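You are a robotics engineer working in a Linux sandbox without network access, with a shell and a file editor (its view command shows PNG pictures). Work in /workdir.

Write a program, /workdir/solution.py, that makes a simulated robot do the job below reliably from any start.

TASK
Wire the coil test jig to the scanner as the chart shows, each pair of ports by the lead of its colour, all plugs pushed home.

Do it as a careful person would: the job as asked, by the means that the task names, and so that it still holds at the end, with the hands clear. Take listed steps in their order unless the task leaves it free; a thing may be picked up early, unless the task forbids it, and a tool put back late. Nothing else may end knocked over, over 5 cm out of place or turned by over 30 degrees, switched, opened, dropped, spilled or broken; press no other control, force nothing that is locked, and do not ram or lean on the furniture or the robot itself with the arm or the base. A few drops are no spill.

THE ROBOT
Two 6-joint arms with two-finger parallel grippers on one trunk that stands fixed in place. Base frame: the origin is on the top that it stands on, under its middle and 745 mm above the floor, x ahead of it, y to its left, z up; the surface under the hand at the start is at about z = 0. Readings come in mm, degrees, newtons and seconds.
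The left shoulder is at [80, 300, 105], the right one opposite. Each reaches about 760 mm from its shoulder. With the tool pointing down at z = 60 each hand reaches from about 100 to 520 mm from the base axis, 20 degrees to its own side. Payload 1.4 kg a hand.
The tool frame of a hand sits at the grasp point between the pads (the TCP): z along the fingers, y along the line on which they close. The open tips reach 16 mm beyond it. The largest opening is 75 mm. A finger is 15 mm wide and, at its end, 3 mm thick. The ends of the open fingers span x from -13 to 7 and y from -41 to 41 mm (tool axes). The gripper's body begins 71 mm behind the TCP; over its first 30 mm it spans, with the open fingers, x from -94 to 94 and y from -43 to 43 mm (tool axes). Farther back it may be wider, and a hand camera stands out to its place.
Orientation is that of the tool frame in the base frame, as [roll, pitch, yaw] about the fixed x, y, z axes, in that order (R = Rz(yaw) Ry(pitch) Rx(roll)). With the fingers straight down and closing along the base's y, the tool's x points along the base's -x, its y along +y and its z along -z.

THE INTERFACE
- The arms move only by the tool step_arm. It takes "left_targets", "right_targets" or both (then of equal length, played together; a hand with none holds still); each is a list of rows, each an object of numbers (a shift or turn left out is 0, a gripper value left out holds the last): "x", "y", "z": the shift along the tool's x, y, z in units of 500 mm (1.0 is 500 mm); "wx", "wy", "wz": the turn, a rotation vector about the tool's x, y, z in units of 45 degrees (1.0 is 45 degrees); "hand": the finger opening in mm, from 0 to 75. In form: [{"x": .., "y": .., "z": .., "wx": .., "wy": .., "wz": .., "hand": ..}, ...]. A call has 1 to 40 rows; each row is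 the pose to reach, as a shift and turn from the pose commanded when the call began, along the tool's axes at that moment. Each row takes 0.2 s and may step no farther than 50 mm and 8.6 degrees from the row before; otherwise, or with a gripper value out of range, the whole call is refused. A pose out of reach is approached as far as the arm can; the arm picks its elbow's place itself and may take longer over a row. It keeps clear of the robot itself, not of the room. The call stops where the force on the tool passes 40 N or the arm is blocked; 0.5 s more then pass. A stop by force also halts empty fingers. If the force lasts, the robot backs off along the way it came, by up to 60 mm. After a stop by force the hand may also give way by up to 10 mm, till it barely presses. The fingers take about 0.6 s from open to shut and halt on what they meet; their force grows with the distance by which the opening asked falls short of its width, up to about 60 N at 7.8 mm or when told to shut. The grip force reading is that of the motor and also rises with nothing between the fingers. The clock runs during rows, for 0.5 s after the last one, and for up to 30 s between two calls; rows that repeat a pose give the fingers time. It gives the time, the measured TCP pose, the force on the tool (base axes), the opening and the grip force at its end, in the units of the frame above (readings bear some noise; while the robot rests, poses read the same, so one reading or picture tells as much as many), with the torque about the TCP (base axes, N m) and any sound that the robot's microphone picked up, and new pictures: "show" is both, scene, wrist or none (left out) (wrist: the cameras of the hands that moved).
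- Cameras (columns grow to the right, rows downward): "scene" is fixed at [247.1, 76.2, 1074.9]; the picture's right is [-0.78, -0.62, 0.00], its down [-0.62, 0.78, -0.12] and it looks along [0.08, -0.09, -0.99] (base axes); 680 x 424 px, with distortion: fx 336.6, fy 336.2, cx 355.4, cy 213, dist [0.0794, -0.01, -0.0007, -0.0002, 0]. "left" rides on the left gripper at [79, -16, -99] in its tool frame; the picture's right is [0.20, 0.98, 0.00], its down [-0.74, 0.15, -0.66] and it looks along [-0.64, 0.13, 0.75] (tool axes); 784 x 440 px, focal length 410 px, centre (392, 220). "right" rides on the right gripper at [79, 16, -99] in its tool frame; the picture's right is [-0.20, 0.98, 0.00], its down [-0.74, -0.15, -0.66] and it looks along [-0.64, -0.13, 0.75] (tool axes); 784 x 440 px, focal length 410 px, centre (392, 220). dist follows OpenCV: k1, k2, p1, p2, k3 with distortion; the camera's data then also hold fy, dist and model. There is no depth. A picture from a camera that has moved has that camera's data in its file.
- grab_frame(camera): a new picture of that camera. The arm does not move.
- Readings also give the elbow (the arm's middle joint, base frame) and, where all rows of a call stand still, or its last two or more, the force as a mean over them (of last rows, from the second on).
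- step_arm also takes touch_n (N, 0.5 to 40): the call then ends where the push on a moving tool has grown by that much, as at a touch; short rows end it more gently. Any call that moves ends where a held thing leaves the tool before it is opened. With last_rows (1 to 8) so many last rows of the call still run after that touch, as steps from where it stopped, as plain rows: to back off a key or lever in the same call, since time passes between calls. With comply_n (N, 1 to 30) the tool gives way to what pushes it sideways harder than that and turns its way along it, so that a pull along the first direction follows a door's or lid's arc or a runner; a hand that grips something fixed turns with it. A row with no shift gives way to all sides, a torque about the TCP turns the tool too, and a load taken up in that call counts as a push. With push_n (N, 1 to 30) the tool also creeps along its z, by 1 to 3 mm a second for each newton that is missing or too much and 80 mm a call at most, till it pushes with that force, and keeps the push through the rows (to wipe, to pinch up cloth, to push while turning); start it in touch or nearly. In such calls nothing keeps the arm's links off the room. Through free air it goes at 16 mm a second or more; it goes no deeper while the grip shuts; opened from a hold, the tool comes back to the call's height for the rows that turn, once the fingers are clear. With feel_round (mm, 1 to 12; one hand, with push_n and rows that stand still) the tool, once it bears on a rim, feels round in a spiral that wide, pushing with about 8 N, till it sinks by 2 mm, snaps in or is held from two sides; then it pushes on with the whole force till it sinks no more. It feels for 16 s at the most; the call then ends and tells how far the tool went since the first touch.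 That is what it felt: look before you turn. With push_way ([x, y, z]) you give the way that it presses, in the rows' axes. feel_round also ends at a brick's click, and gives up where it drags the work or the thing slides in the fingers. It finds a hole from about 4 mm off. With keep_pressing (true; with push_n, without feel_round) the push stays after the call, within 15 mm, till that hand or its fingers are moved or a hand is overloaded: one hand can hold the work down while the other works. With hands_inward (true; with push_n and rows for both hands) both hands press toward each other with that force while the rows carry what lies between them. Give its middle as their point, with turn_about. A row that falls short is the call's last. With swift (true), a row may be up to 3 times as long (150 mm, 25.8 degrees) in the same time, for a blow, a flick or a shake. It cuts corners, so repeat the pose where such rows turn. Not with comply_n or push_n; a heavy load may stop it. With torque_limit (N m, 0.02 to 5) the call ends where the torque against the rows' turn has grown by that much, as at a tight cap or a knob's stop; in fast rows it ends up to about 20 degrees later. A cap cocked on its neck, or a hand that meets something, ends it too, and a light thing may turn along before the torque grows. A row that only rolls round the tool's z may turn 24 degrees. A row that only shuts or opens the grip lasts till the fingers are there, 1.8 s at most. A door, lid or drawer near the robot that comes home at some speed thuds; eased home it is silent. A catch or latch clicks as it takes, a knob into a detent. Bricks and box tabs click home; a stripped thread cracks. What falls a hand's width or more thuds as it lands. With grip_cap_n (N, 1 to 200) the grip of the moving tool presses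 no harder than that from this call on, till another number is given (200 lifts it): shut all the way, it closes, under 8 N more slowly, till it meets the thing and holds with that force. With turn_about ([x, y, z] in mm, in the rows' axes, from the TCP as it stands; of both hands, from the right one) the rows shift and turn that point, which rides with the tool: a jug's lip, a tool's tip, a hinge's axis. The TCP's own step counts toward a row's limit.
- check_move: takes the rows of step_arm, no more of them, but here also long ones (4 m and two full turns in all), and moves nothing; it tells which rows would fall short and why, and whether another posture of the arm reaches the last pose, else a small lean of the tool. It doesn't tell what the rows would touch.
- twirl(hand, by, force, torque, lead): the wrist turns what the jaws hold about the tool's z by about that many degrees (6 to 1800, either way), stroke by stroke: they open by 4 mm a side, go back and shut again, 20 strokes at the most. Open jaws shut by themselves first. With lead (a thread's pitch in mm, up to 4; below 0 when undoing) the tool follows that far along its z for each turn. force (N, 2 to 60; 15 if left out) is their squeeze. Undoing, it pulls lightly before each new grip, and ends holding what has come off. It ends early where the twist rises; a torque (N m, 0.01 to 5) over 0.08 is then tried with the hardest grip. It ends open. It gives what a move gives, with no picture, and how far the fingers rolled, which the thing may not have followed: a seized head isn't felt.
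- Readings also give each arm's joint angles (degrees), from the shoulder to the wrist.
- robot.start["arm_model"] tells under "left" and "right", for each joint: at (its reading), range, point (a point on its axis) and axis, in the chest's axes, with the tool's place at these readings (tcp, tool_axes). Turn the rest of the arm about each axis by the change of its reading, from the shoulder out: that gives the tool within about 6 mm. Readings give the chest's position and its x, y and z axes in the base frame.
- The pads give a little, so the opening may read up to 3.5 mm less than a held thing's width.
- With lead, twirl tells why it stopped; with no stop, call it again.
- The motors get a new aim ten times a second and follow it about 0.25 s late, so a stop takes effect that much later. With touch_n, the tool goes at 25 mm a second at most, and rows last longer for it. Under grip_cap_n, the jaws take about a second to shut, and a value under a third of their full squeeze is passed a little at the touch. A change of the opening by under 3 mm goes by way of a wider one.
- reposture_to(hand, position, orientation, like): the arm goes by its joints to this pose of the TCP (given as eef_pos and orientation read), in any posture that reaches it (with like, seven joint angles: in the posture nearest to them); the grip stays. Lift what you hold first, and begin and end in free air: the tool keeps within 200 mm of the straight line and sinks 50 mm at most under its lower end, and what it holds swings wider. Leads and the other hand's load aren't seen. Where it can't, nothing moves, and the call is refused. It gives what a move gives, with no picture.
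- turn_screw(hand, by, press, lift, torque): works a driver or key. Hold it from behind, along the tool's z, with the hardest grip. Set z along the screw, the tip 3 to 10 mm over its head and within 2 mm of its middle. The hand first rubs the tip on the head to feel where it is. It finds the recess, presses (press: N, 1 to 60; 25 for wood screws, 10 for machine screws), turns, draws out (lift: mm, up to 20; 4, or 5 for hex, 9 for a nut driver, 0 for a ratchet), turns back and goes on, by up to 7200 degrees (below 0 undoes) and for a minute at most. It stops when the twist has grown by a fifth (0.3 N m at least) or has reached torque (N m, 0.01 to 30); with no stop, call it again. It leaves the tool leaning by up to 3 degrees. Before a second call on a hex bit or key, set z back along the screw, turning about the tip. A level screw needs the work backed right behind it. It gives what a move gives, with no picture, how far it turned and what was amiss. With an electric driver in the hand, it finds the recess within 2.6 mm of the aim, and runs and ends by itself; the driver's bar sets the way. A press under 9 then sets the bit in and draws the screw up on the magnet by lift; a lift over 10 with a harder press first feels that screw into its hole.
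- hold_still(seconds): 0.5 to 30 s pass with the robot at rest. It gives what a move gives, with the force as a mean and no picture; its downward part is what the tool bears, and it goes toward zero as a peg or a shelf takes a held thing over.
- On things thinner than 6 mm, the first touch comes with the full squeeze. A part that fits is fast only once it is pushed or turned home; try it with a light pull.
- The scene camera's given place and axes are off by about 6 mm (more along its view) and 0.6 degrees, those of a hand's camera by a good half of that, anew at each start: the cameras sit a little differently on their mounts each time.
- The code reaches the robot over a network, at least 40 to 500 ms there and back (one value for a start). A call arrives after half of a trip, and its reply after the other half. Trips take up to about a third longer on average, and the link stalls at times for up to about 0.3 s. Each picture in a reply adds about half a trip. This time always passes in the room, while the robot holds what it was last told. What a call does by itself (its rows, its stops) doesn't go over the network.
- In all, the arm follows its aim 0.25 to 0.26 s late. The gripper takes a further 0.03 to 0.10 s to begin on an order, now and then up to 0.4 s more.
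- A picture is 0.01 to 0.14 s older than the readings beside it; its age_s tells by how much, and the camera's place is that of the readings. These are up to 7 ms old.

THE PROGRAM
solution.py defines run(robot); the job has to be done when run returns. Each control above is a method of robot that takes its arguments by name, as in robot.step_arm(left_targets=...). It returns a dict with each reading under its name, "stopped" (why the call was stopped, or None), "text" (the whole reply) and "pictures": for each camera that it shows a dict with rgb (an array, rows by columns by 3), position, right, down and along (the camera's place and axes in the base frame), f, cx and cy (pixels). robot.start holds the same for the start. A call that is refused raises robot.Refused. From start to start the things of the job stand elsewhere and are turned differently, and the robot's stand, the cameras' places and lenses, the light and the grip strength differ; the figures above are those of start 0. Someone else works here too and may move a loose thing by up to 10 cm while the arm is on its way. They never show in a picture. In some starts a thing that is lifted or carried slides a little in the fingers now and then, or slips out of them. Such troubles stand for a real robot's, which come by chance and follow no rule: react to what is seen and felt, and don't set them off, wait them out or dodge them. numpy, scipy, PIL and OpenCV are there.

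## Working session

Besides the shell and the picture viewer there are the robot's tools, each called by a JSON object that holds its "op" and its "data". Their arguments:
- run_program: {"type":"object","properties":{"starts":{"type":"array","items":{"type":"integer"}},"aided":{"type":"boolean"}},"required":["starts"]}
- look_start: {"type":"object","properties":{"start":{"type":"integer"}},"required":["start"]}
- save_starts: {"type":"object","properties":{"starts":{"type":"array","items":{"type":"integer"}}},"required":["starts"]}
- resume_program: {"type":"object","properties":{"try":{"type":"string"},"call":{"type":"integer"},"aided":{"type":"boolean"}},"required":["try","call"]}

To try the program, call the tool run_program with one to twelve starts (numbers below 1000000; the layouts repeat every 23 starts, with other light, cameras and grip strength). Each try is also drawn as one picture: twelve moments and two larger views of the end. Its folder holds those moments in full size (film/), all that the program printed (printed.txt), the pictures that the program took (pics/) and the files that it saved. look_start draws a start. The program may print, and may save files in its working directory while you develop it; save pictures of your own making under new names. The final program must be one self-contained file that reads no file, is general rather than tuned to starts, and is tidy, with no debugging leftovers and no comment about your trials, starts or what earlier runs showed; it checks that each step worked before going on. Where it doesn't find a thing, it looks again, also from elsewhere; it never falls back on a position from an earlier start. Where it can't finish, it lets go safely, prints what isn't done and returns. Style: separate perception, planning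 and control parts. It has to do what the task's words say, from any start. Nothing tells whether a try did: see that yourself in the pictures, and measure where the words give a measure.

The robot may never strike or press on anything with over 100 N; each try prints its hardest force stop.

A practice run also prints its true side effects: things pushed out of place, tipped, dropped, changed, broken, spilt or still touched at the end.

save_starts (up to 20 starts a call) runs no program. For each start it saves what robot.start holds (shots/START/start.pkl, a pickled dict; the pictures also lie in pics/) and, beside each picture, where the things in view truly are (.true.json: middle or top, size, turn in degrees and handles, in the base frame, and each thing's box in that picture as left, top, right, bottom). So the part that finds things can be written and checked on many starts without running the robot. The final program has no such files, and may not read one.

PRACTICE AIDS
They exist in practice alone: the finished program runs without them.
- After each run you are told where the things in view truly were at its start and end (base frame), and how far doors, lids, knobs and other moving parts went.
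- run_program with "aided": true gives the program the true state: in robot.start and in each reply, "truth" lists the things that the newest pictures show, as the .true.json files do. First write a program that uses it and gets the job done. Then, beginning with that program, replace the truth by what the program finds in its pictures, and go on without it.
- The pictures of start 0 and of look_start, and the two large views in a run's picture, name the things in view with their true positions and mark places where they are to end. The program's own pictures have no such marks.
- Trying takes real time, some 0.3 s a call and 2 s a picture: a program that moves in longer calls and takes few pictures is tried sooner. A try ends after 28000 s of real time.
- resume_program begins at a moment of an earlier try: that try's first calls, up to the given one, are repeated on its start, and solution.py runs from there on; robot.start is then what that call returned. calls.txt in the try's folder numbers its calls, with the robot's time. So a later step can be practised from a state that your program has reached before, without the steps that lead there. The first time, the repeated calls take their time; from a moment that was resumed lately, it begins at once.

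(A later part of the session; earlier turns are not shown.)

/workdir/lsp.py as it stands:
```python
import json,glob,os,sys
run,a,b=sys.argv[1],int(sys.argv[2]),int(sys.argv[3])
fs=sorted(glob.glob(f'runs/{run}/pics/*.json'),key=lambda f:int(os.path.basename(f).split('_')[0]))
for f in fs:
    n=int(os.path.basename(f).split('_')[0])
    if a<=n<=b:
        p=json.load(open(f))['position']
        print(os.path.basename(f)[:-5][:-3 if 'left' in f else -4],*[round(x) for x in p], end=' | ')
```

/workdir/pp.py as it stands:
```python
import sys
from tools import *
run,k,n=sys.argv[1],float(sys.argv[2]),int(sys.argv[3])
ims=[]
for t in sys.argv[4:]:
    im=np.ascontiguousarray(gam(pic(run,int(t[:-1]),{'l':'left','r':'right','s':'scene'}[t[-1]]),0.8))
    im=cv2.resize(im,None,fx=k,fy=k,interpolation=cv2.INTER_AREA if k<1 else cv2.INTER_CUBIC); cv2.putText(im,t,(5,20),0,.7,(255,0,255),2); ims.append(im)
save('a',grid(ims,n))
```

View /workdir/v/a.png

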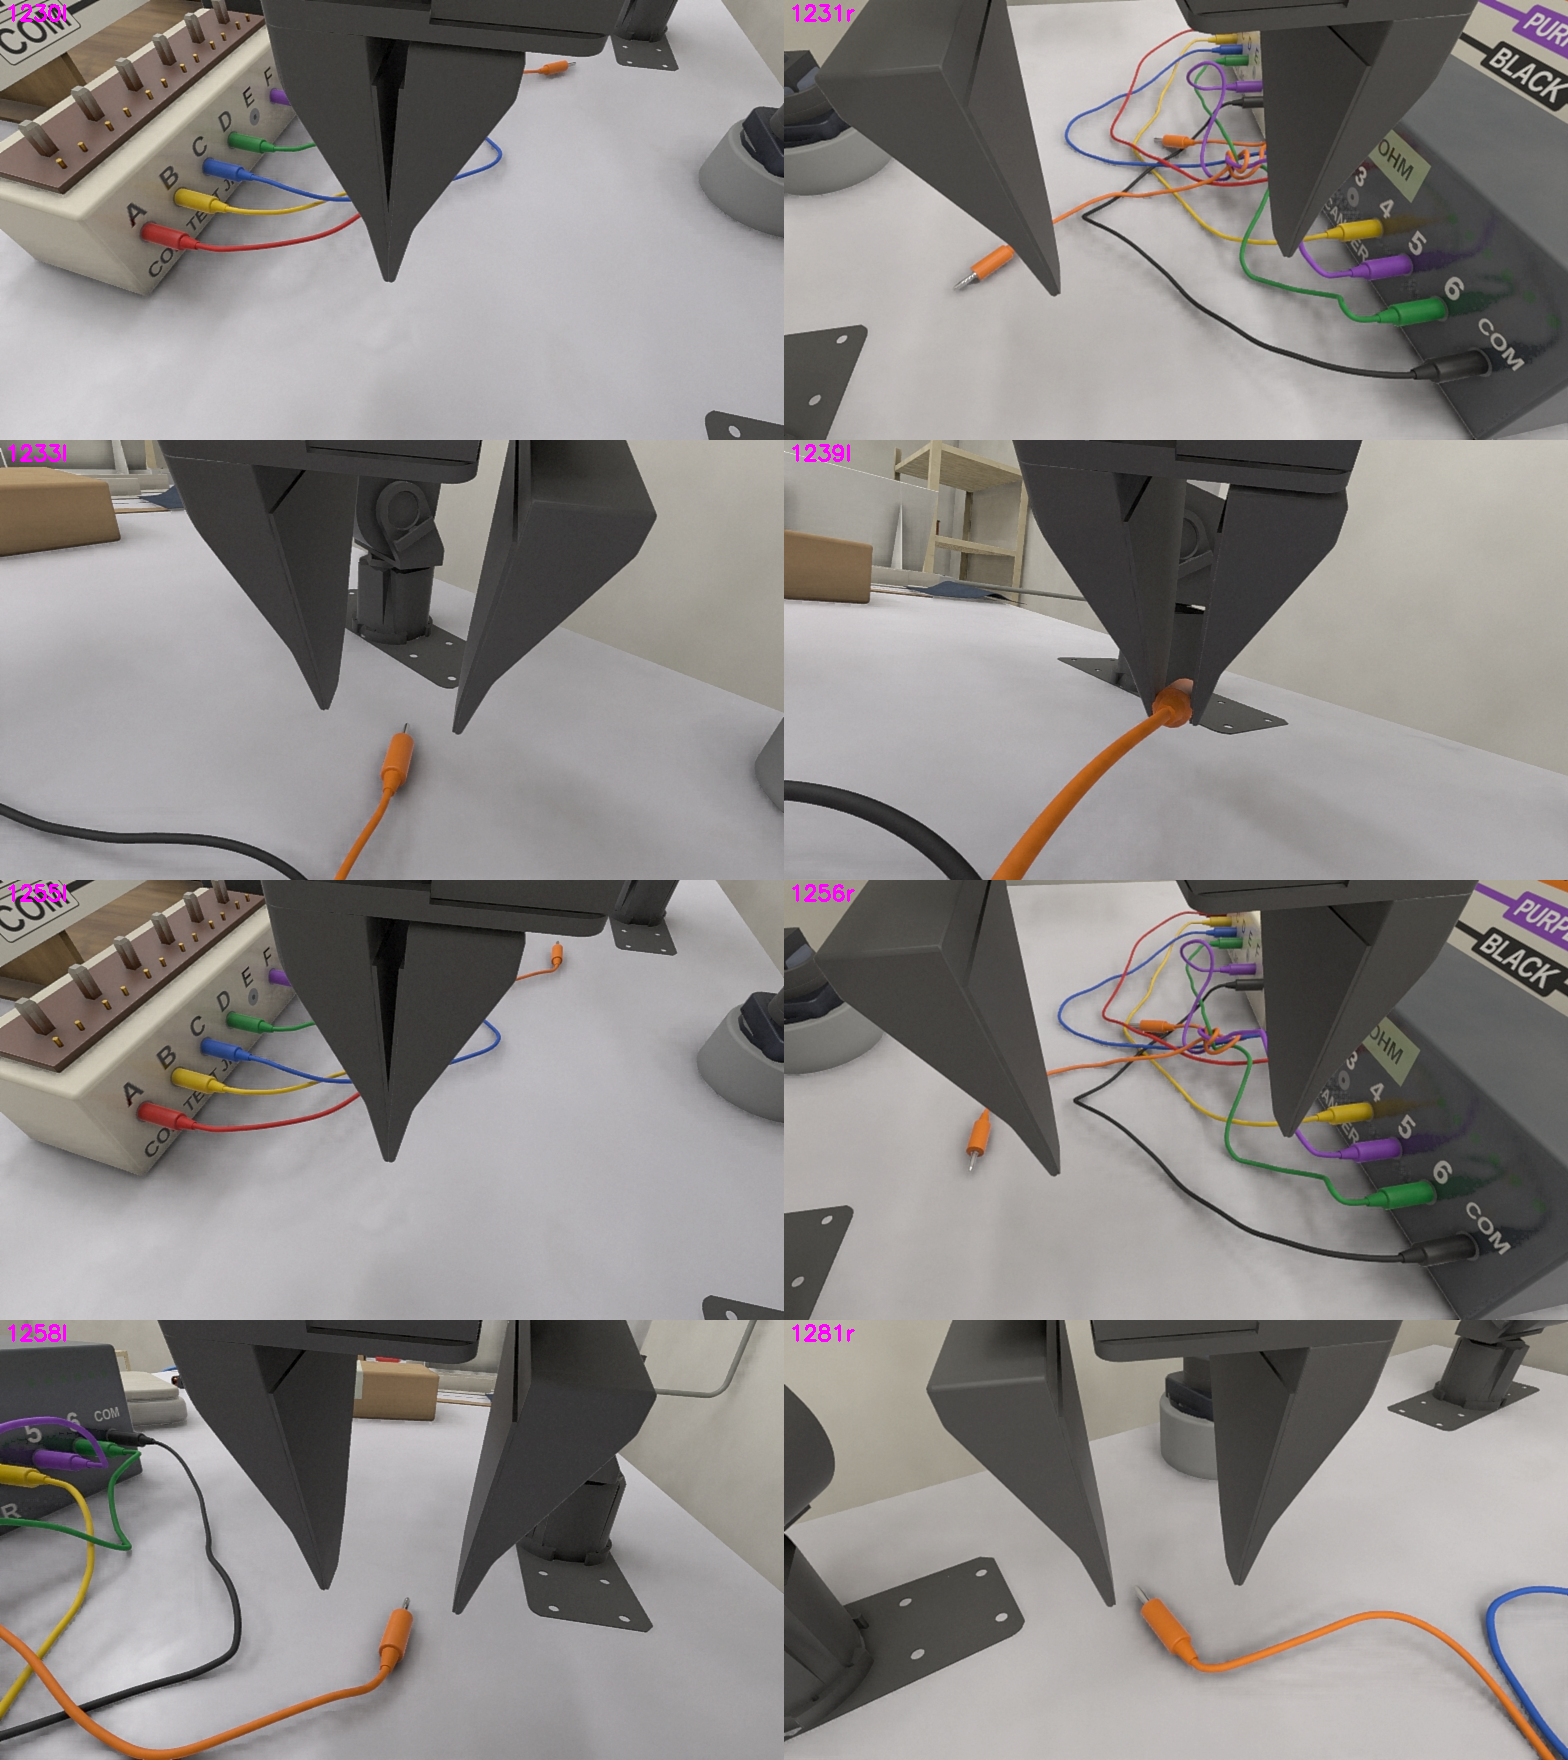

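```bash
cd /workdir; cat runs/028_start44/printed.txt; echo; cat runs/028_start39/printed.txt; ls runs | cut -d_ -f1 | uniq -c | tr '\n' ' '; grep -c askew runs/02[457]*/dev.txt
```

```text
The left hand takes the purple lead to put it aside.
The left hand takes the orange lead to put it aside.
The right hand takes the black lead to put it aside.
The left hand takes the green lead to put it aside.
The right hand takes the red lead to plug it in.
The red lead has snapped into the scanner.
The red lead has snapped into the jig.
The right hand takes the yellow lead to plug it in.
The yellow lead has snapped into the scanner.
The yellow lead has snapped into the jig.
The left hand takes the green lead to plug it in.
The green lead has snapped into the jig.
The green lead has snapped into the scanner.
The left hand takes the orange lead to plug it in.
The orange lead has snapped into the jig.
The orange lead has snapped into the scanner.
The right hand takes the black lead to plug it in.
The black lead has snapped into the scanner.
The black lead has snapped into the jig.
The left hand takes the blue lead to lay a plug down better.
The left hand takes the blue lead to plug it in.
The blue lead has snapped into the jig.
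At the port: the plug sits askew in the fingers.
That did not work: the plug does not go home.
The right hand takes the blue lead to plug it in.
At the port: the plug sits askew in the fingers.
That did not work: the plug does not go home.
The right hand takes the blue lead to plug it in.
The blue lead has snapped into the scanner.
The left hand takes the purple lead to plug it in.
The purple lead has snapped into the jig.
The purple lead has snapped into the scanner.
All leads are plugged in as the chart shows.

The right hand takes the red lead to put it aside.
The right hand takes the yellow lead to put it aside.
The left hand takes the green lead to put it aside.
The right hand takes the black lead to plug it in.
The black lead has snapped into the scanner.
The black lead has snapped into the jig.
The left hand takes the blue lead to put it aside.
The left hand takes the purple lead to plug it in.
The purple lead has snapped into the jig.
The purple lead has snapped into the scanner.
The left hand takes the orange lead to plug it in.
The orange lead has snapped into the jig.
The orange lead has snapped into the scanner.
The left hand takes the blue lead to plug it in.
That did not work: a move was stopped: stopped in row 1 (left hand): the held thing left the tool; the commanded pose is now the measured one.
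The left hand takes the blue lead to draw a plug out.
The left hand takes the blue lead to plug it in.
That did not work: the plug sits askew in the fingers.
The left hand takes the green lead to put it aside.
The right hand takes the blue lead to plug it in.
The blue lead has snapped into the scanner.
At the port: the plug sits askew in the fingers.
That did not work: the plug does not go home.
The left hand takes the blue lead to plug it in.
The blue lead has snapped into the jig.
The right hand takes the yellow lead to lay a plug down better.
The right hand takes the yellow lead to lay a plug down better.
The right hand takes the yellow lead to plug it in.
The yellow lead has snapped into the scanner.
The yellow lead has snapped into the jig.
The left hand takes the green lead to plug it in.
That did not work: the plug sits askew in the fingers.
The left hand takes the red lead to plug it in.
The red lead has snapped into the jig.
At the port: the plug sits askew in the fingers.
That did not work: the plug does not go home.
The right hand takes the red lead to plug it in.
The red lead has snapped into the scanner.
The right hand takes the green lead to plug it in.
The green lead has snapped into the scanner.
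The green lead has snapped into the jig.
All leads are plugged in as the chart shows.
      1 003       1 004       1 005       1 006       1 007       1 008       1 009       1 010       1 011       1 012       1 013       1 014      12 015       4 016       4 017       4 018       4 019       4 020       4 021       4 022       4 023       4 024       4 025       4 026       4 027       3 028 runs/024_start1/dev.txt:0
runs/024_start12/dev.txt:1
runs/024_start16/dev.txt:0
runs/024_start3/dev.txt:2
runs/025_start1/dev.txt:1
runs/025_start12/dev.txt:1
runs/025_start3/dev.txt:0
runs/025_start8/dev.txt:0
runs/027_start23/dev.txt:0
runs/027_start24/dev.txt:0
runs/027_start35/dev.txt:0
runs/027_start42/dev.txt:0
```

```bash
cd /workdir; cat p/e_scene.py; sed -n 1,191p p/c_plugs.py
```

```text
from d_chart import *


# ---------------------------------------------------------------------------------------------
# Perception: what is known of the table
# ---------------------------------------------------------------------------------------------

ROOM_BESIDE = 390.0


def patch_of(along, across):
    return np.array([[x, y, 0.0] for x in along for y in across])


class CableMap:
    """For each lead's colour, how surely it covers each place on the table."""

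    CORNER, CELL, SIZE = np.array([0.0, -520.0, CABLE_RADIUS]), 1.5, (380, 694)
    STEP, BENDS = 5.0, np.array([0, -7, 7, -16, 16, -28, 28])

    def __init__(self):
        self.layers = {colour: np.full(self.SIZE[::-1], 0.1, np.float32) for colour in COLOURS}
        self.age()

    def age(self):
        """Lets any new view take the place of what is known."""
        self.grain = np.full(self.SIZE[::-1], 1300.0)

    def enter(self, view, masks, seen):
        """Takes from the seen part of a view those places that it shows finer than they are known."""
        flat = lambda image: view.sheet(image, self.CORNER, [self.CELL, 0, 0], [0, self.CELL, 0], self.SIZE)
        rows, columns = np.mgrid[:self.SIZE[1], :self.SIZE[0]] * self.CELL
        x, y, height = view.camera.p - self.CORNER
        grain = ((columns - x) ** 2 + (rows - y) ** 2) / height + height
        finer = (flat(seen) > 0.99) & (grain < self.grain)
        self.grain[finer] = grain[finer]
        for colour, mask in masks.items():
            self.layers[colour][finer] = flat(mask if colour != "black" else mask ** 3)[finer]

    def values(self, layer, points):
        return sample(layer, (points[..., :2] - self.CORNER[:2]) / self.CELL)

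    def others(self, but=None):
        return np.max([layer for colour, layer in self.layers.items() if colour != but], axis=0)

    def cover(self, points, but=None):
        """How much of some places on the table is covered by leads, from 0 to 1."""
        return self.values(self.others(but), points).mean(axis=-1)

    def trace(self, colour, plug, length=300):
        """The course of a cable from its plug on, as far as it can be followed: a pose at every step."""
        barrels = cv2.morphologyEx(self.layers[colour], cv2.MORPH_OPEN, np.ones((5, 5), np.uint8))
        own = cv2.GaussianBlur(self.layers[colour] - 0.55 * barrels, (0, 0), 0.7)
        gain = np.maximum(own, 0.5 * cv2.dilate(self.others(colour), np.ones((2, 2), np.uint8))) - 0.55
        paths = np.array([[[*plug([CONE_END, across, 0])[:2], plug.heading + 180, 0]] for across in (-2, 0, 2)])
        for _ in range(int(length / self.STEP)):
            paths = np.repeat(paths, len(self.BENDS), axis=0)
            bends, last = np.resize(self.BENDS, len(paths)), paths[:, -1]
            headings = last[:, 2] + bends
            strides = self.STEP * np.c_[np.cos(np.radians(headings)), np.sin(np.radians(headings))]
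            gains = self.values(gain, last[:, None, :2] + strides[:, None] * [[0.5], [1]]).mean(axis=1)
            ends = np.c_[last[:, :2] + strides, headings, last[:, 3] + gains - (bends / 70) ** 2]
            order = np.argsort(-ends[:, 3])
            unlike = np.unique(np.round(ends[order, :3] / [2.5, 2.5, 15]), axis=0, return_index=True)[1]
            kept = order[np.sort(unlike)[:250]]
            paths = np.concatenate([paths[kept], ends[kept, None]], axis=1)
        path = paths[paths[:, :, 3].max(axis=1).argmax()]
        return [Pose.level(x, y, self.CORNER[2], heading) for x, y, heading, _ in path[:path[:, 3].argmax() + 1]]

    def crossings(self, colour, course):
        """How many other cables lie over the course of a cable."""
        points = np.array([piece(patch_of((-2, -1, 0, 1, 2), (-1.5, 0, 1.5))) for piece in course]).reshape(-1, 3, 3)
        hidden = self.values(self.others(colour), points).mean(axis=1) - self.values(self.layers[colour], points).max(axis=1) > 0.35
        return np.count_nonzero(np.diff(np.nonzero(hidden)[0], prepend=-99) > 6)


class Scene:
    """The boxes, the plugs that are seated, the plugs that lie loose and the cables on the table.
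    Phantoms are plugs that a close look did not confirm. Leniency grows while no plug is found:
    at 1 faint sightings count, and at 2 they need no confirming."""

    def __init__(self):
        self.panels, self.wiring, self.cables = {}, {}, CableMap()
        self.seated, self.phantoms, self.leniency = set(), [], 0
        self.loose = {colour: [] for colour in COLOURS}

    def open_ends(self, colour):
        return [box for box in BOX_HEIGHT if (colour, box) not in self.seated]

    def undone(self):
        return [(colour, box) for colour in COLOURS for box in self.open_ends(colour)]

    def box_beside(self, hand):
        return max(self.panels, key=lambda box: SIDE[hand] * self.panels[box].pose.p[1])

    def home(self, colour, box):
        """The pose of a plug that is pushed home in the port that the chart gives it."""
        return self.panels[box].pose @ Pose(PORTS[self.wiring[colour][box]] - [BARREL_HALF, 0, 0])

    def tether(self, colour, point):
        """How far a point is from the seated plug of a lead, if it has one."""
        tails = [self.home(colour, box)([CONE_END, 0, 0]) for box in BOX_HEIGHT if (colour, box) in self.seated]
        return np.linalg.norm(point - tails[0]) if tails else 0.0

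    def sides(self):
        """How far to the right and to the left the bench is free: there is so much room beside the boxes."""
        middles = [panel.pose.p[1] for panel in self.panels.values()]
        return (min(middles) - ROOM_BESIDE, max(middles) + ROOM_BESIDE) if len(middles) == 2 else (-np.inf, np.inf)

    def free_table(self, points):
        """Which points lie within the work area and clear of the boxes and the robot's feet."""
        x, y, _ = points.T
        free = (x > 20) & (x < 500) & (np.abs(y) < 480) & (np.hypot(x, y) > 52) & ((x > 102) | (np.abs(y) < 190))
        for panel in self.panels.values():
            depth, across, _ = panel.pose.inv()(points).T
            free &= (depth < -2) | (np.abs(across) > BOX_HALF_WIDTH + 2)
        return free

    def in_bight(self, colour, points):
        """Which points lie within the bight that a lead makes on the table once it is plugged in."""
        one, other = (self.home(colour, box)([BARREL_HALF, 0, 0]) for box in BOX_HEIGHT)
        half_span = np.linalg.norm(one - other) / 2
        depth = np.sqrt(max((CABLE_LENGTH / 2) ** 2 - half_span ** 2, 0))
        local = Pose.level(*(one + other) / 2, heading_of(one - other)).inv()(points)[..., :2]
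        return np.sum(np.abs(local / [half_span + 25, depth + 35]) ** 3, axis=-1) < 1

    def in_other_bights(self, colour, points):
        return np.any([self.in_bight(other, points) for other in self.wiring if other != colour], axis=0)

    def boxes(self):
        return [panel.corners() for panel in self.panels.values()]

    def enter(self, view):
        """Notes the cables that a view shows; gives its colour masks."""
        masks = colour_masks(view)
        self.cables.enter(view, masks, view.unhidden(self.boxes()))
        return masks

    def plugs_in(self, view, colour, masks):
        """The loose plugs of a colour that a view shows."""
        seated = [self.home(colour, box) for box in BOX_HEIGHT if (colour, box) in self.seated]
        boxes = self.boxes() if colour == "black" else []

        def allowed(points):
            rays = points - view.camera.p
            rays /= np.linalg.norm(rays, axis=1, keepdims=True)
            off_seated = [np.linalg.norm(np.cross(rays, plug.p - view.camera.p), axis=1) > 24 for plug in seated]
            return np.all([self.free_table(points), *off_seated], axis=0)

        seen = view.unhidden(boxes) * (1 - covered_by_others(masks, colour))
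        return find_plugs(view, masks[colour], seen, allowed, FAINT_SIGHT if self.leniency else CLEAR_SIGHT)

    def survey(self, views, afresh=True):
        """Brings the loose plugs and the cables up to date; afresh, all that was known before may have changed."""
        found = {colour: [] if afresh else self.loose[colour] for colour in COLOURS}
        if afresh:
            self.cables.age()
        for view in views:
            masks = self.enter(view)
            for colour in filter(self.open_ends, self.wiring):
                plugs = self.plugs_in(view, colour, masks)
                found[colour] += [(plug, score - np.linalg.norm(plug.p - view.camera.p) / 5000) for plug, score in plugs]
        for colour, plugs in found.items():
            phantoms = [place for other, place in self.phantoms if other == colour]
            real = [item for item in plugs if all(np.linalg.norm(item[0].p - place) > 15 for place in phantoms)]
            self.loose[colour] = distinct(real)[:len(self.open_ends(colour))]

    def missing(self):
        """The unfinished leads of which no loose plug is found."""
        return [colour for colour in self.wiring if self.open_ends(colour) and not self.loose[colour]]

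    def ports_seen(self, view, box):
        """The leads whose plugs a view shows pushed home in a box, and those whose ports it shows empty."""
        masks, seen, panel = colour_masks(view), view.unhidden(), self.panels[box]
        bare = panel.centre_rings(view, panel.pose, 0.87)[0][:, 1]
        empty = {colour for colour, ports in self.wiring.items() if PORTS[ports[box], 1] in bare}
        filled = set()
        for colour in set(self.wiring) - empty:
            home = self.home(colour, box)
            plug = fit_plug(view, masks[colour], home, [4, 1, 1, 0.01, 1, 1])[0]
            pixels = view.pixels(plug_points(home.p, home.R[:, 0], view.camera.p, PLUG_BODY))
            if sample(masks[colour] * seen, pixels).mean() > 0.6 and home.inv()(plug.p)[0] > -4:
                filled.add(colour)
        return filled, empty
from b_panel import *


# ---------------------------------------------------------------------------------------------
# Perception: plugs and cables
# ---------------------------------------------------------------------------------------------

HUES = {"red": (-25, 11), "orange": (11, 34), "yellow": (34, 70), "green": (90, 175), "blue": (195, 248), "purple": (248, 310)}
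COLOURS = (*HUES, "black")
CLEAR_SIGHT, FAINT_SIGHT = 0.55, 0.42
"""The least scores of a plug that is plainly seen, and of one that is just made out."""


def colour_masks(view):
    """For each lead's colour, how surely each pixel has it, from 0 to 1."""
    white = np.float32(np.percentile(view.grey, 85))
    hue, saturation, value = cv2.split(cv2.cvtColor(cv2.GaussianBlur(view.rgb, (0, 0), 0.5) / white, cv2.COLOR_RGB2HSV))
    vivid = np.clip((saturation - 0.25) / 0.2, 0, 1) * np.clip((saturation * value - 0.06) / 0.06, 0, 1)
    masks = {name: vivid * ((hue - low) % 360 < high - low) for name, (low, high) in HUES.items()}
    around = cv2.blur(cv2.dilate(cv2.medianBlur(view.grey, 9), np.ones((45, 45), np.uint8)), (25, 25)) / white
    masks["black"] = (1 - vivid) * np.clip((0.6 - value / np.maximum(around, 0.6)) / 0.22, 0, 1)
    return masks


def covered_by_others(masks, colour):
    """How surely each pixel shows a lead of another colour."""
    return np.max([mask ** 3 for other, mask in masks.items() if other != colour], axis=0)


def plug_points(centres, axes, eye, layout):
    """Points of plugs as seen from an eye. Rows of the layout: along the axis, across it, and to where the front end bulges."""
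    centres, axes = np.atleast_2d(centres, axes)
    across = np.cross(axes, centres - eye)
    across /= np.linalg.norm(across, axis=1, keepdims=True)
    bulge = np.cross(axes, across) * np.sign(np.sum(axes * (centres - eye), axis=1, keepdims=True))
    return centres[:, None] + layout @ np.stack([axes, across, bulge], axis=1)


def plug_rim(grow=0.0):
    """Layout of the sides and the front of a barrel's outline, grown by a margin."""
    radius, half = BARREL_RADIUS + grow, BARREL_HALF + grow
    sides = [[s, t, 0] for t in (radius, -radius) for s in np.linspace(-12, 12, 7)]
    return np.array(sides + [[half, radius * np.cos(a), radius * np.sin(a)] for a in np.radians(range(18, 180, 18))])


def plug_outline(grow=0.0):
    """Layout of the whole outline of a barrel."""
    rim = plug_rim(grow)
    return np.vstack([rim, -rim[rim[:, 2] > 0]])


PLUG_BODY = np.array([[s, t, 0] for s in np.linspace(-13, 13, 8) for t in (-4.8, -2, 2, 4.8)])
PLUG_TAIL = np.array([[s, t, 0] for s in (-17, -19.5) for t in (-2.6, 0, 2.6)] + [[s, 0, 0] for s in range(-22, -42, -3)])
PLUG_NECK = np.array([[s, t, 0] for s in (-22, -26, -30) for t in (-7, 7)])


def plug_scores(view, mask, seen, centres, axes):
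    """How well plugs fill a colour's mask, stand free in it and have their cable behind them, from 0 to 1."""
    def values(layout):
        pixels = view.pixels(plug_points(centres, axes, view.camera.p, layout))
        weights = sample(seen, pixels)
        return sample(mask, pixels) * weights + 0.4 * (1 - weights)

    near, far = values(np.vstack([plug_rim(1.8), PLUG_NECK])), values(np.vstack([plug_rim(4.5), PLUG_NECK]))
    around = np.mean(0.25 * near + 0.75 * np.minimum(near, far), axis=1)
    direction = values(PLUG_TAIL).mean(axis=1) - values(PLUG_TAIL * [-1, 1, 1]).mean(axis=1)
    return 0.8 * (values(PLUG_BODY).mean(axis=1) - around) + 0.25 * direction


def find_edges(view, mask, pixels, normals, reach):
    """Where a mask ends along outward lines through pixels: which edges were found, and their pixels."""
    steps = np.arange(-reach - 3, reach + 3.1, 0.5)
    lines = pixels[:, None] + steps[:, None] * normals[:, None]
    drop = cv2.filter2D(sample(mask, lines), -1, np.float32([[1] * 5 + [0] + [-1] * 5]) / 5)
    drop *= (np.abs(steps) <= reach) * (1 - 0.15 * np.abs(steps) / reach)
    slope = np.sum(np.gradient(sample(view.rgb.astype(np.float32), lines), axis=1) ** 2, axis=2)
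    weights = slope ** 1.5 * (np.abs(steps - steps[drop.argmax(axis=1), None]) <= 1.5) + 1e-9
    in_picture = np.all((pixels > reach + 3) & (pixels < np.array(mask.shape[::-1]) - reach - 4), axis=1)
    return (drop.max(axis=1) > 0.4) & in_picture, pixels + (weights @ steps / weights.sum(axis=1))[:, None] * normals


def fit_plug(view, mask, guess, spread, reaches=(3.0, 1.5, 1.0)):
    """A plug's pose that fits its outline, within a spread (along its axes, and about them) of a guess,
    and for each point of the outline whether it fits."""
    layout = plug_outline()
    outline = lambda plug, grow=0.0: plug_points(plug.p, plug.R[:, 0], view.camera.p, plug_outline(grow) if grow else layout)[0]
    scale = view.K[0, 0] / view.to_camera(guess.p)[2]
    change = np.zeros(6)
    for reach in reaches:
        plug = guess.nudged(change)
        points = outline(plug)
        tangents = np.where(layout[:, 2:] == 0, plug.R[:, 0], np.cross(plug.R[:, 0], points - plug.p) / BARREL_RADIUS)
        normals = (view.pixels(points + 0.1 * tangents) - view.pixels(points))[:, ::-1] * [1, -1]
        normals *= np.sign(np.sum(normals * (view.pixels(points) - view.pixels(plug.p)), axis=1, keepdims=True))
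        normals /= np.linalg.norm(normals, axis=1, keepdims=True) + 1e-9
        found, edges = find_edges(view, mask, view.pixels(points), normals, max(reach * scale, 1.5))
        found &= ~view.behind_fingers(outline(plug, 0.5))
        misses = lambda x: np.sum((view.pixels(outline(guess.nudged(x))) - edges) * normals, axis=1) * found / 0.5
        change = robust_fit(misses, spread, change, rounds=1)
    return guess.nudged(change), found & (np.abs(misses(change)) < max(2.0, 0.9 * scale))


def find_plugs(view, mask, seen, allowed, least):
    """Plugs of one colour that lie on the table, best first, each with a score from some least to 1. Two that touch make one wide patch."""
    rows, columns = np.mgrid[:mask.shape[0]:8, :mask.shape[1]:8]
    depths = view.to_camera(view.on_level(np.c_[columns.ravel(), rows.ravel()], BARREL_RADIUS))[:, 2].reshape(rows.shape)
    solid = cv2.morphologyEx((mask * seen > 0.5).astype(np.uint8), cv2.MORPH_CLOSE, np.ones((3, 3), np.uint8))
    thickness = cv2.distanceTransform(solid, cv2.DIST_L2, 5) * cv2.resize(depths, mask.shape[::-1]) / view.K[0, 0]
    peaks = local_peaks(thickness.astype(np.float32), 3.3, 5, 3000)
    spots, widths = view.on_level(peaks, BARREL_RADIUS), thickness[peaks[:, 1], peaks[:, 0]]
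    headings, slides = (grid.ravel() for grid in np.meshgrid(np.arange(0, 360, 12), np.arange(-12, 13, 3)))
    axes = turn(np.outer(headings, UP))[:, :, 0]
    tried, plugs = [], []
    for spot, half_width in itertools.compress(zip(spots, widths), allowed(spots)):
        if len(tried) < 60 and all(np.linalg.norm(spot - other) > 6 for other in tried):
            tried.append(spot)
            pair = 1.4 * BARREL_RADIUS < half_width < 3 * BARREL_RADIUS
            for aside in np.array([0, 1, -1] if pair else [0]) * (half_width - BARREL_RADIUS):
                centres = spot + slides[:, None] * axes + aside * np.cross(UP, axes)
                scores = plug_scores(view, mask, seen, centres, axes)
                best = scores.argmax()
                if scores[best] > least - 0.1:
                    plugs.append((Pose.level(*centres[best], headings[best]), scores[best]))
    fitted = []
    for plug, _ in distinct(plugs)[:5]:
        plug, fits = fit_plug(view, mask * seen, plug, [4, 3, 0.5, 0.1, 2, 10])
        fitted.append((plug, 0.8 * plug_scores(view, mask, seen, plug.p, plug.R[:, 0])[0] + 0.2 * min(1, fits.mean() / 0.8)))
    return [(plug, score) for plug, score in distinct(fitted) if score > least and allowed(plug.p[None])[0]]


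def distinct(plugs, apart=11.0):
    """The best of those scored plugs that would overlap, best first."""
    kept = []
    for plug, score in sorted(plugs, key=lambda item: -item[1]):
        if all(np.linalg.norm(other.inv()(plug.p) / [2.3, 1, 3]) > apart for other, _ in kept):
            kept.append((plug, score))
    return kept


def glossy_mask(view, mask, plug):
    """A colour's mask with the highlights of a plug seen from close by, which are pale but keep most of its tint."""
    rgb = cv2.GaussianBlur(view.rgb, (0, 0), 0.6).astype(np.float32)
    tints = rgb - rgb.mean(axis=2, keepdims=True)
    sure = (view.outline([plug_points(plug.p, plug.R[:, 0], view.camera.p, plug_outline(3))[0]]) > 0) & (mask > 0.9)
    own = np.median(tints[sure], axis=0) if sure.sum() > 50 else np.zeros(3)
    if np.linalg.norm(own) < 10:
        return mask
    along = tints @ own / (own @ own)
    across = np.linalg.norm(tints - along[..., None] * own, axis=2) / np.linalg.norm(own)
    return np.clip((along - across - 0.3) / 0.2, 0, 1)


def track_plug(view, mask, guess, reach):
    """A plug's pose, within reach of a guess across the line of sight, and the share of its outline that fits."""
    steps = np.linspace(-reach, reach, int(2 * reach) + 1)
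    shifts = np.array([[0, across, up] for across in steps for up in steps])
    scores = plug_scores(view, mask, view.unhidden(), guess(shifts), np.tile(guess.R[:, 0], (len(shifts), 1)))
    best = shifts[np.argmax(scores - 0.1 * np.sum(shifts ** 2, axis=1) / reach ** 2)]
    plug, fits = fit_plug(view, glossy_mask(view, mask, guess @ Pose(best)), guess @ Pose(best), [2.5, 3, 3, 0.01, 2, 3])
    return plug, fits.mean()


def search_plug(view, mask, guess, shifts, spread):
    """A plug's pose, at the best of some shifts from a guess, and its score."""
    seen = view.unhidden()
    scores = plug_scores(view, mask, seen, guess.p + shifts, np.tile(guess.R[:, 0], (len(shifts), 1)))
    plug = fit_plug(view, mask, guess.shifted(shifts[scores.argmax()]), spread)[0]
    return plug, plug_scores(view, mask, seen, plug.p, plug.R[:, 0])[0]


def track_cable(view, mask, piece):
    """A piece of cable's pose, moved across to where a view shows the cable, or None."""
    offsets = np.arange(-12.0, 12.1)
    pixels = view.pixels(piece([[[along, across, 0] for along in range(-8, 9, 2)] for across in offsets]))
    fills = np.convolve(sample(mask * view.unhidden(), pixels).mean(axis=1), np.ones(3) / 3, "same")
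    best = np.argmax(fills - np.abs(offsets) / 40)
    return piece @ Pose((0, offsets[best], 0)) if fills[best] > 0.3 else None


def fingers_fouled(view, masks, colour):
    """Whether the cable of another lead runs across the fingers, so that it may be caught between them."""
    fingers = cv2.erode(view.outline(map(view.tool, finger_solids(view.opening + 1.5)[:4])), np.ones((11, 11), np.uint8))
    strays = [cv2.erode(masks[other], np.ones((4, 4), np.uint8)) * fingers for other in HUES if other != colour]
    view.foul = max(np.sum(stray) for stray in strays) #dev
    return max(np.sum(stray) for stray in strays) > 35


def held_plug(view, mask, guess):
    """The pose in the tool frame of the plug between the fingers, and the share of its outline that fits."""
    plug, fits = fit_plug(view, glossy_mask(view, mask, view.tool @ guess), view.tool @ guess, [3, 3, 3, 0.01, 6, 1], (4, 2.5, 1.5, 1, 1))
    return view.tool.inv() @ plug, fits.mean()
```

```bash
cd /workdir; python lsp.py 028_start44 540 690; echo; echo; python lsp.py 028_start39 380 800; grep -B12 askew runs/024_start3/dev.txt runs/025_start1/dev.txt | cut -c1-220 | head -70
```

```text
552_l 192 -82 109 | 553_l 252 -74 83 | 554_l 269 -69 73 | 555_l 279 -65 75 | 556_l 278 -65 75 | 567_l 272 -72 77 | 568_l 279 -68 78 | 585_r 264 -318 259 | 585_l 264 310 255 | 586_l 268 384 246 | 586_r 265 -390 247 | 588_l 143 41 156 | 589_l 92 18 67 | 590_l 92 19 60 | 591_l 94 17 53 | 592_l 90 16 54 | 594_l 91 18 90 | 608_l 266 308 254 | 608_r 264 -317 258 | 609_l 267 383 245 | 609_r 265 -391 248 | 610_l 264 188 172 | 611_l 254 174 78 | 612_l 256 175 53 | 613_l 258 176 43 | 615_l 257 177 78 | 625_r 224 -280 221 | 627_r 224 -280 221 | 629_r 224 -280 220 | 630_r 288 -109 294 | 632_r 278 -93 271 | 633_r 274 -79 272 | 634_r 273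 -69 273 | 637_l 186 92 219 | 637_r 185 -170 214 | 638_l 187 58 109 | 639_l 251 65 84 | 640_l 264 70 75 | 641_l 274 77 78 | 642_l 277 78 76 | 656_r 174 -92 99 | 666_r 171 -143 227 | 666_l 176 135 231 | 667_l 266 307 256 | 667_r 265 -316 257 | 668_l 270 383 246 | 668_r 263 -392 246 | 669_r 100 -94 172 | 670_r 88 -89 66 | 671_r 91 -83 44 | 672_r 96 -78 35 | 673_r 91 -85 44 | 674_r 90 -89 34 | 676_r 90 -88 69 | 678_r 182 -88 120 | 679_r 245 -88 86 | 

381_l 166 130 229 | 381_r 165 -158 226 | 382_l 259 305 257 | 382_r 257 -328 242 | 383_r 250 -397 229 | 383_l 264 379 248 | 384_l 87 83 168 | 385_l 88 166 135 | 389_l 86 166 127 | 396_r 258 -327 242 | 396_l 259 304 256 | 398_l 261 380 248 | 398_r 251 -397 230 | 399_l 227 137 170 | 400_l 245 138 68 | 401_l 250 136 46 | 402_l 246 132 33 | 403_l 242 140 52 | 404_l 242 134 46 | 405_l 238 135 36 | 407_l 239 135 71 | 418_r 209 -285 215 | 420_r 209 -285 215 | 422_r 209 -285 215 | 423_r 310 -121 288 | 424_r 302 -107 267 | 425_r 296 -89 268 | 426_r 296 -84 267 | 429_r 183 -78 218 | 429_l 187 191 218 | 446_l 169 126 227 | 446_r 164 -157 228 | 447_l 260 305 256 | 447_r 255 -327 244 | 448_r 252 -397 229 | 448_l 262 380 247 | 450_l 225 44 170 | 452_r 300 -144 163 | 455_l 166 156 46 | 456_l 170 144 34 | 457_l 172 143 28 | 460_l 180 171 71 | 476_r 253 -328 243 | 476_l 260 305 256 | 477_l 262 379 246 | 477_r 250 -396 230 | 479_r 208 32 157 | 480_r 212 55 60 | 481_r 214 58 49 | 482_r 212 56 37 | 484_r 214 58 70 | 494_l 215 265 222 | 496_l 215 265 222 | 498_l 215 265 222 | 500_l 215 265 222 | 502_l 215 265 222 | 504_l 215 265 222 | 505_l 313 92 297 | 506_l 300 79 274 | 507_l 295 64 275 | 508_l 293 55 275 | 509_l 294 57 275 | 512_l 188 277 219 | 512_r 188 5 218 | 513_r 186 -3 102 | 514_r 249 -2 84 | 515_r 266 -4 77 | 516_r 275 -9 79 | 527_r 267 -2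 76 | 528_r 276 -6 78 | 547_l 186 169 99 | 548_l 245 170 66 | 557_r 161 -159 228 | 557_l 168 129 226 | 558_r 255 -327 244 | 558_l 260 304 256 | 560_l 261 379 246 | 560_r 251 -397 232 | 561_l 241 180 169 | 562_l 228 175 67 | 563_l 229 175 47 | 564_l 229 173 40 | 565_l 233 176 45 | 566_l 230 173 38 | 567_l 233 173 43 | 568_l 232 174 36 | 570_l 233 174 72 | 572_l 193 169 103 | 573_l 260 175 77 | 574_l 268 177 73 | 575_l 274 174 67 | 576_l 278 174 67 | 589_l 259 304 257 | 589_r 256 -328 244 | 590_r 250 -397 232 | 590_l 262 379 247 | 592_r 178 -251 172 | 593_r 131 -191 149 | 594_r 128 -192 136 | 595_r 127 -193 124 | 596_r 126 -192 125 | 598_r 126 -192 161 | 608_l 260 305 257 | 608_r 255 -328 244 | 609_l 262 378 248 | 609_r 250 -397 232 | 610_r 216 -274 177 | 611_r 233 -274 120 | 612_r 233 -275 105 | 613_r 231 -276 92 | 615_r 232 -276 127 | 624_r 253 -328 244 | 624_l 260 304 256 | 625_l 261 379 248 | 625_r 251 -396 231 | 626_r 210 -240 178 | 627_r 195 -235 65 | 628_r 195 -237 46 | 629_r 198 -236 40 | 631_r 200 -236 74 | 641_l 213 264 221 | 643_l 213 264 221 | 645_l 213 264 221 | 647_l 213 264 221 | 650_l 213 264 221 | 652_l 213 264 221 | 653_l 303 88 280 | 654_l 293 72 257 | 655_l 286 59 257 | 656_l 283 51 258 | 659_l 184 174 217 | 659_r 180 -97 217 | 660_r 190 -102 109 | 661_r 254 -104 85 | 662_r 271 -104 82 | 663_r 281 -105 78 | 669_r 276 -105 78 | 670_r 278 -105 78 | 684_l 208 202 94 | 685_l 246 205 62 | 686_l 260 207 55 | 687_l 269 206 49 | 688_l 273 208 50 | 703_l 259 304 257 | 703_r 253 -328 246 | 704_l 263 378 247 | 704_r 251 -397 230 | 706_l 185 25 171 | 707_l 184 43 59 | 708_l 183 39 47 | 709_l 176 43 39 | 710_l 169 45 42 | 712_l 171 44 77 | 721_r 207 -288 217 | 723_r 207 -288 217 | 725_r 207 -288 217 | 726_r 306 -124 278 | 727_r 298 -105 254 | 729_r 293 -90 254 | 730_r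 292 -81 254 | 733_r 179 -113 217 | 733_l 185 157 217 | 748_l 170 127 226 | 748_r 160 -160 227 | 749_l 259 304 256 | 749_r 252 -329 245 | 750_r 251 -397 231 | 750_l 263 379 249 | 752_l 93 30 150 | 753_l 94 6 55 | 754_l 94 5 51 | 755_l 94 4 42 | 757_l 94 3 75 | 767_r 206 -290 217 | 769_r 206 -290 217 | 771_r 206 -290 217 | 773_r 206 -290 217 | 775_r 206 -290 217 | 777_r 206 -290 217 | 778_r 314 -122 329 | 779_r 306 -109 303 | 780_r 302 -95 304 | 781_r 301 -87 304 | 784_l 189 260 217 | 784_r 186 -10 221 | 785_l 237 241 98 | 786_l 251 242 84 | 787_l 263 242 76 | 788_l 272 243 72 | runs/024_start3/dev.txt-  401.4 #192 l   push -1.5 0 0 [-1.2 -0.3  0.6] F [-3.3  0.8 -0.3] lean [-0.7 -1.5  0.3] 11.0 
runs/024_start3/dev.txt-  402.2 #193 l   push 1 0 0 [ 0.6 -0.4  0.2] F [-3.7  1.3 -0.8] lean [-0.7 -1.4  0.1] 11.0 
runs/024_start3/dev.txt-  403.1 #194 l   push 3.5 0 0 [ 3.1 -0.   0.2] F [-3.3  1.5 -0.5] lean [-0.6 -1.4  0. ] 11.0 
runs/024_start3/dev.txt-  404.0 #195 l   push 6.5 1.5 0 [ 5.7  0.9 -0.3] F [-3.5  2.3 -0.9] lean [-0.4 -1.4  0.1] 11.0 
runs/024_start3/dev.txt-  404.9 #196 l   push 9.5 3 0 [ 8.9  1.1 -0.1] F [-7.1  3.4 -0.9] lean [-0.3 -1.5  0.3] 11.0 
runs/024_start3/dev.txt-  405.7 #197 l   push 11.9 4.0 0 [13.6  1.4  0.2] F [-7.7  3.  -2.3] lean [-0.5 -1.   0.1] 11.0 
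runs/024_start3/dev.txt-  406.8 #198 l   push 16.6 6.5 0 [16.   1.6  0.6] F [-12.5   2.1  -0.2] lean [-0.2 -0.2 -0.2] 11.0 
runs/024_start3/dev.txt-  407.7 #199 l   push 19.0 9.0 0 [17.3  2.   0.9] F [-15.2   2.4   0.1] lean [-0.1  0.  -0.1] 11.0 
runs/024_start3/dev.txt-  408.6 #200 l   push 20.3 9.0 0 [20.3  1.8  0.9] F [-12.8   1.8  -0.4] lean [-0.2  0.   0.1] 11.0 snap
runs/024_start3/dev.txt-  412.2 #202 l SEATED green jig
runs/024_start3/dev.txt-  414.7 #203 r   held [-4.2 -0.4  7.8] [ 0.  -8.2 -0.8] share 0.4 w 11.0
runs/024_start3/dev.txt-  414.7 #203 r panel [ 0.7 -1.   0.8] [ 0.   0.  -0.2]
runs/024_start3/dev.txt:  414.7 #203 r in port: the plug sits askew in the fingers
--
runs/024_start3/dev.txt-  750.5 #376 l   push 3.5 0 0 [ 1.1  0.7 -0.7] F [-4.1  1.3 -0.2] lean [-1.1 -1.  -1.5] 11.0 
runs/024_start3/dev.txt-  751.4 #377 l   push 6.5 1.5 0 [ 5.7  0.3 -0.1] F [-6.3  0.8 -1.3] lean [-1.1 -1.  -1.4] 11.0 
runs/024_start3/dev.txt-  752.2 #378 l   push 9.5 3 0 [9.5 0.8 0.3] F [-7.4  1.4 -1.6] lean [-1.1 -1.1 -1.3] 11.0 
runs/024_start3/dev.txt-  753.1 #379 l   push 12.5 4.0 0 [12.5  0.6  0.4] F [-8.6  2.5 -0.1] lean [-0.4  0.2 -1.1] 11.0 
runs/024_start3/dev.txt-  754.0 #380 l   push 15.5 6.5 0 [14.1  0.9  0.9] F [-11.4   3.   -0.1] lean [-0.2  0.2 -1. ] 11.0 
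runs/024_start3/dev.txt-  754.9 #381 l   push 17.1 9.0 0 [15.8  1.1  1.3] F [-12.3   3.4  -1.4] lean [ 0.   0.3 -0.8] 11.0 
runs/024_start3/dev.txt-  755.8 #382 l   push 18.8 9.0 0 [16.9  1.1  1.3] F [-12.2   3.    0.3] lean [-0.   0.2 -0.8] 11.0 
runs/024_start3/dev.txt-  756.8 #383 l   push 19.9 11.5 0 [19.7  1.1  1.5] F [-15.8   1.6  -0.6] lean [-0.  -0.1 -0.6] 11.0 snap
runs/024_start3/dev.txt-  760.4 #385 l SEATED blue jig
runs/024_start3/dev.txt-  767.3 #387 r   held [-2.3 -0.4  2.4] [ 0.  -1.9 -0.8] share 0.4 w 11.0
runs/024_start3/dev.txt-  767.3 #387 r panel [-0.7  0.5  0.6] [ 0.2  0.1 -0.1]
runs/024_start3/dev.txt-  770.0 #388 r   held [-0.9 -0.   0.3] [ 0.  -0.5 -0.2] share 0.5 w 11.0
runs/024_start3/dev.txt:  770.0 #388 r in port: the plug sits askew in the fingers
--
runs/025_start1/dev.txt-  652.4 #303 r   push -1.5 0 0 [-1.3  1.9  5. ] F [-8.   0.4  3.3] lean [0.5 0.9 1. ] 10.8 
runs/025_start1/dev.txt-  653.4 #304 r   push 1 0 0 [-1.4  1.9  4.2] F [-10.5  -0.2   6.3] lean [0.5 1.  1.3] 10.8 
runs/025_start1/dev.txt-  654.5 #305 r   push 1 0 0 [-1.4  1.9  3.6] F [-10.4   0.    6.3] lean [0.5 1.1 1.5] 10.8 
runs/025_start1/dev.txt-  655.5 #306 r   push 1 0 0 [3.4 1.4 0.1] F [-3.1  1.3  1.9] lean [1.  1.  1.3] 10.8 
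runs/025_start1/dev.txt-  656.5 #307 r   push 3.5 0 0 [ 4.2  1.3 -0. ] F [-5.4  0.8  3.1] lean [1.1 0.9 1.6] 10.8 
runs/025_start1/dev.txt-  657.5 #308 r   push 7.2 4.0 0 [9.8 2.6 0.5] F [-6.  -1.4 -0.2] lean [1.  0.1 1.2] 10.8 
runs/025_start1/dev.txt-  658.5 #309 r   push 12.8 6.5 0 [13.1  1.4  1. ] F [-13.5  -2.5   1.8] lean [0.8 0.  0.9] 10.8 
runs/025_start1/dev.txt-  659.5 #310 r   push 16.1 9.0 0 [17.4  1.1  1.2] F [-13.   -1.6   0.7] lean [ 0.5 -0.3  0.6] 10.8 snap
runs/025_start1/dev.txt-  664.3 #313 r SEATED yellow scanner
runs/025_start1/dev.txt-  667.3 #314 l   held [-10.7  -2.5   1.9] [0.  3.7 0.7] share 0.4 w 10.8
runs/025_start1/dev.txt-  667.3 #314 l panel [0.8 1.  0.2] [0.2 0.  0.3]
runs/025_start1/dev.txt-  670.5 #315 l   held [ 5.9  1.  -4.6] [-0.   5.5 -0.7] share 0.5 w 10.8
runs/025_start1/dev.txt:  670.5 #315 l in port: the plug sits askew in the fingers
```

```bash
cd /workdir; python pp.py 028_start44 0.66 3 634r 637r 656r 676r 678r 679r; cp v/a.png v/b.png; python pp.py 028_start39 0.66 3 426r 429l 429r 509l 512l 547l 548l 730r 733l 733r 712l 407l; python - <<'E'
import cv2,numpy as np
a,b=cv2.imread('v/a.png'),cv2.imread('v/b.png')
cv2.imwrite('v/a.png',np.vstack([b,a]))
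E
```

```text
(no output)
```

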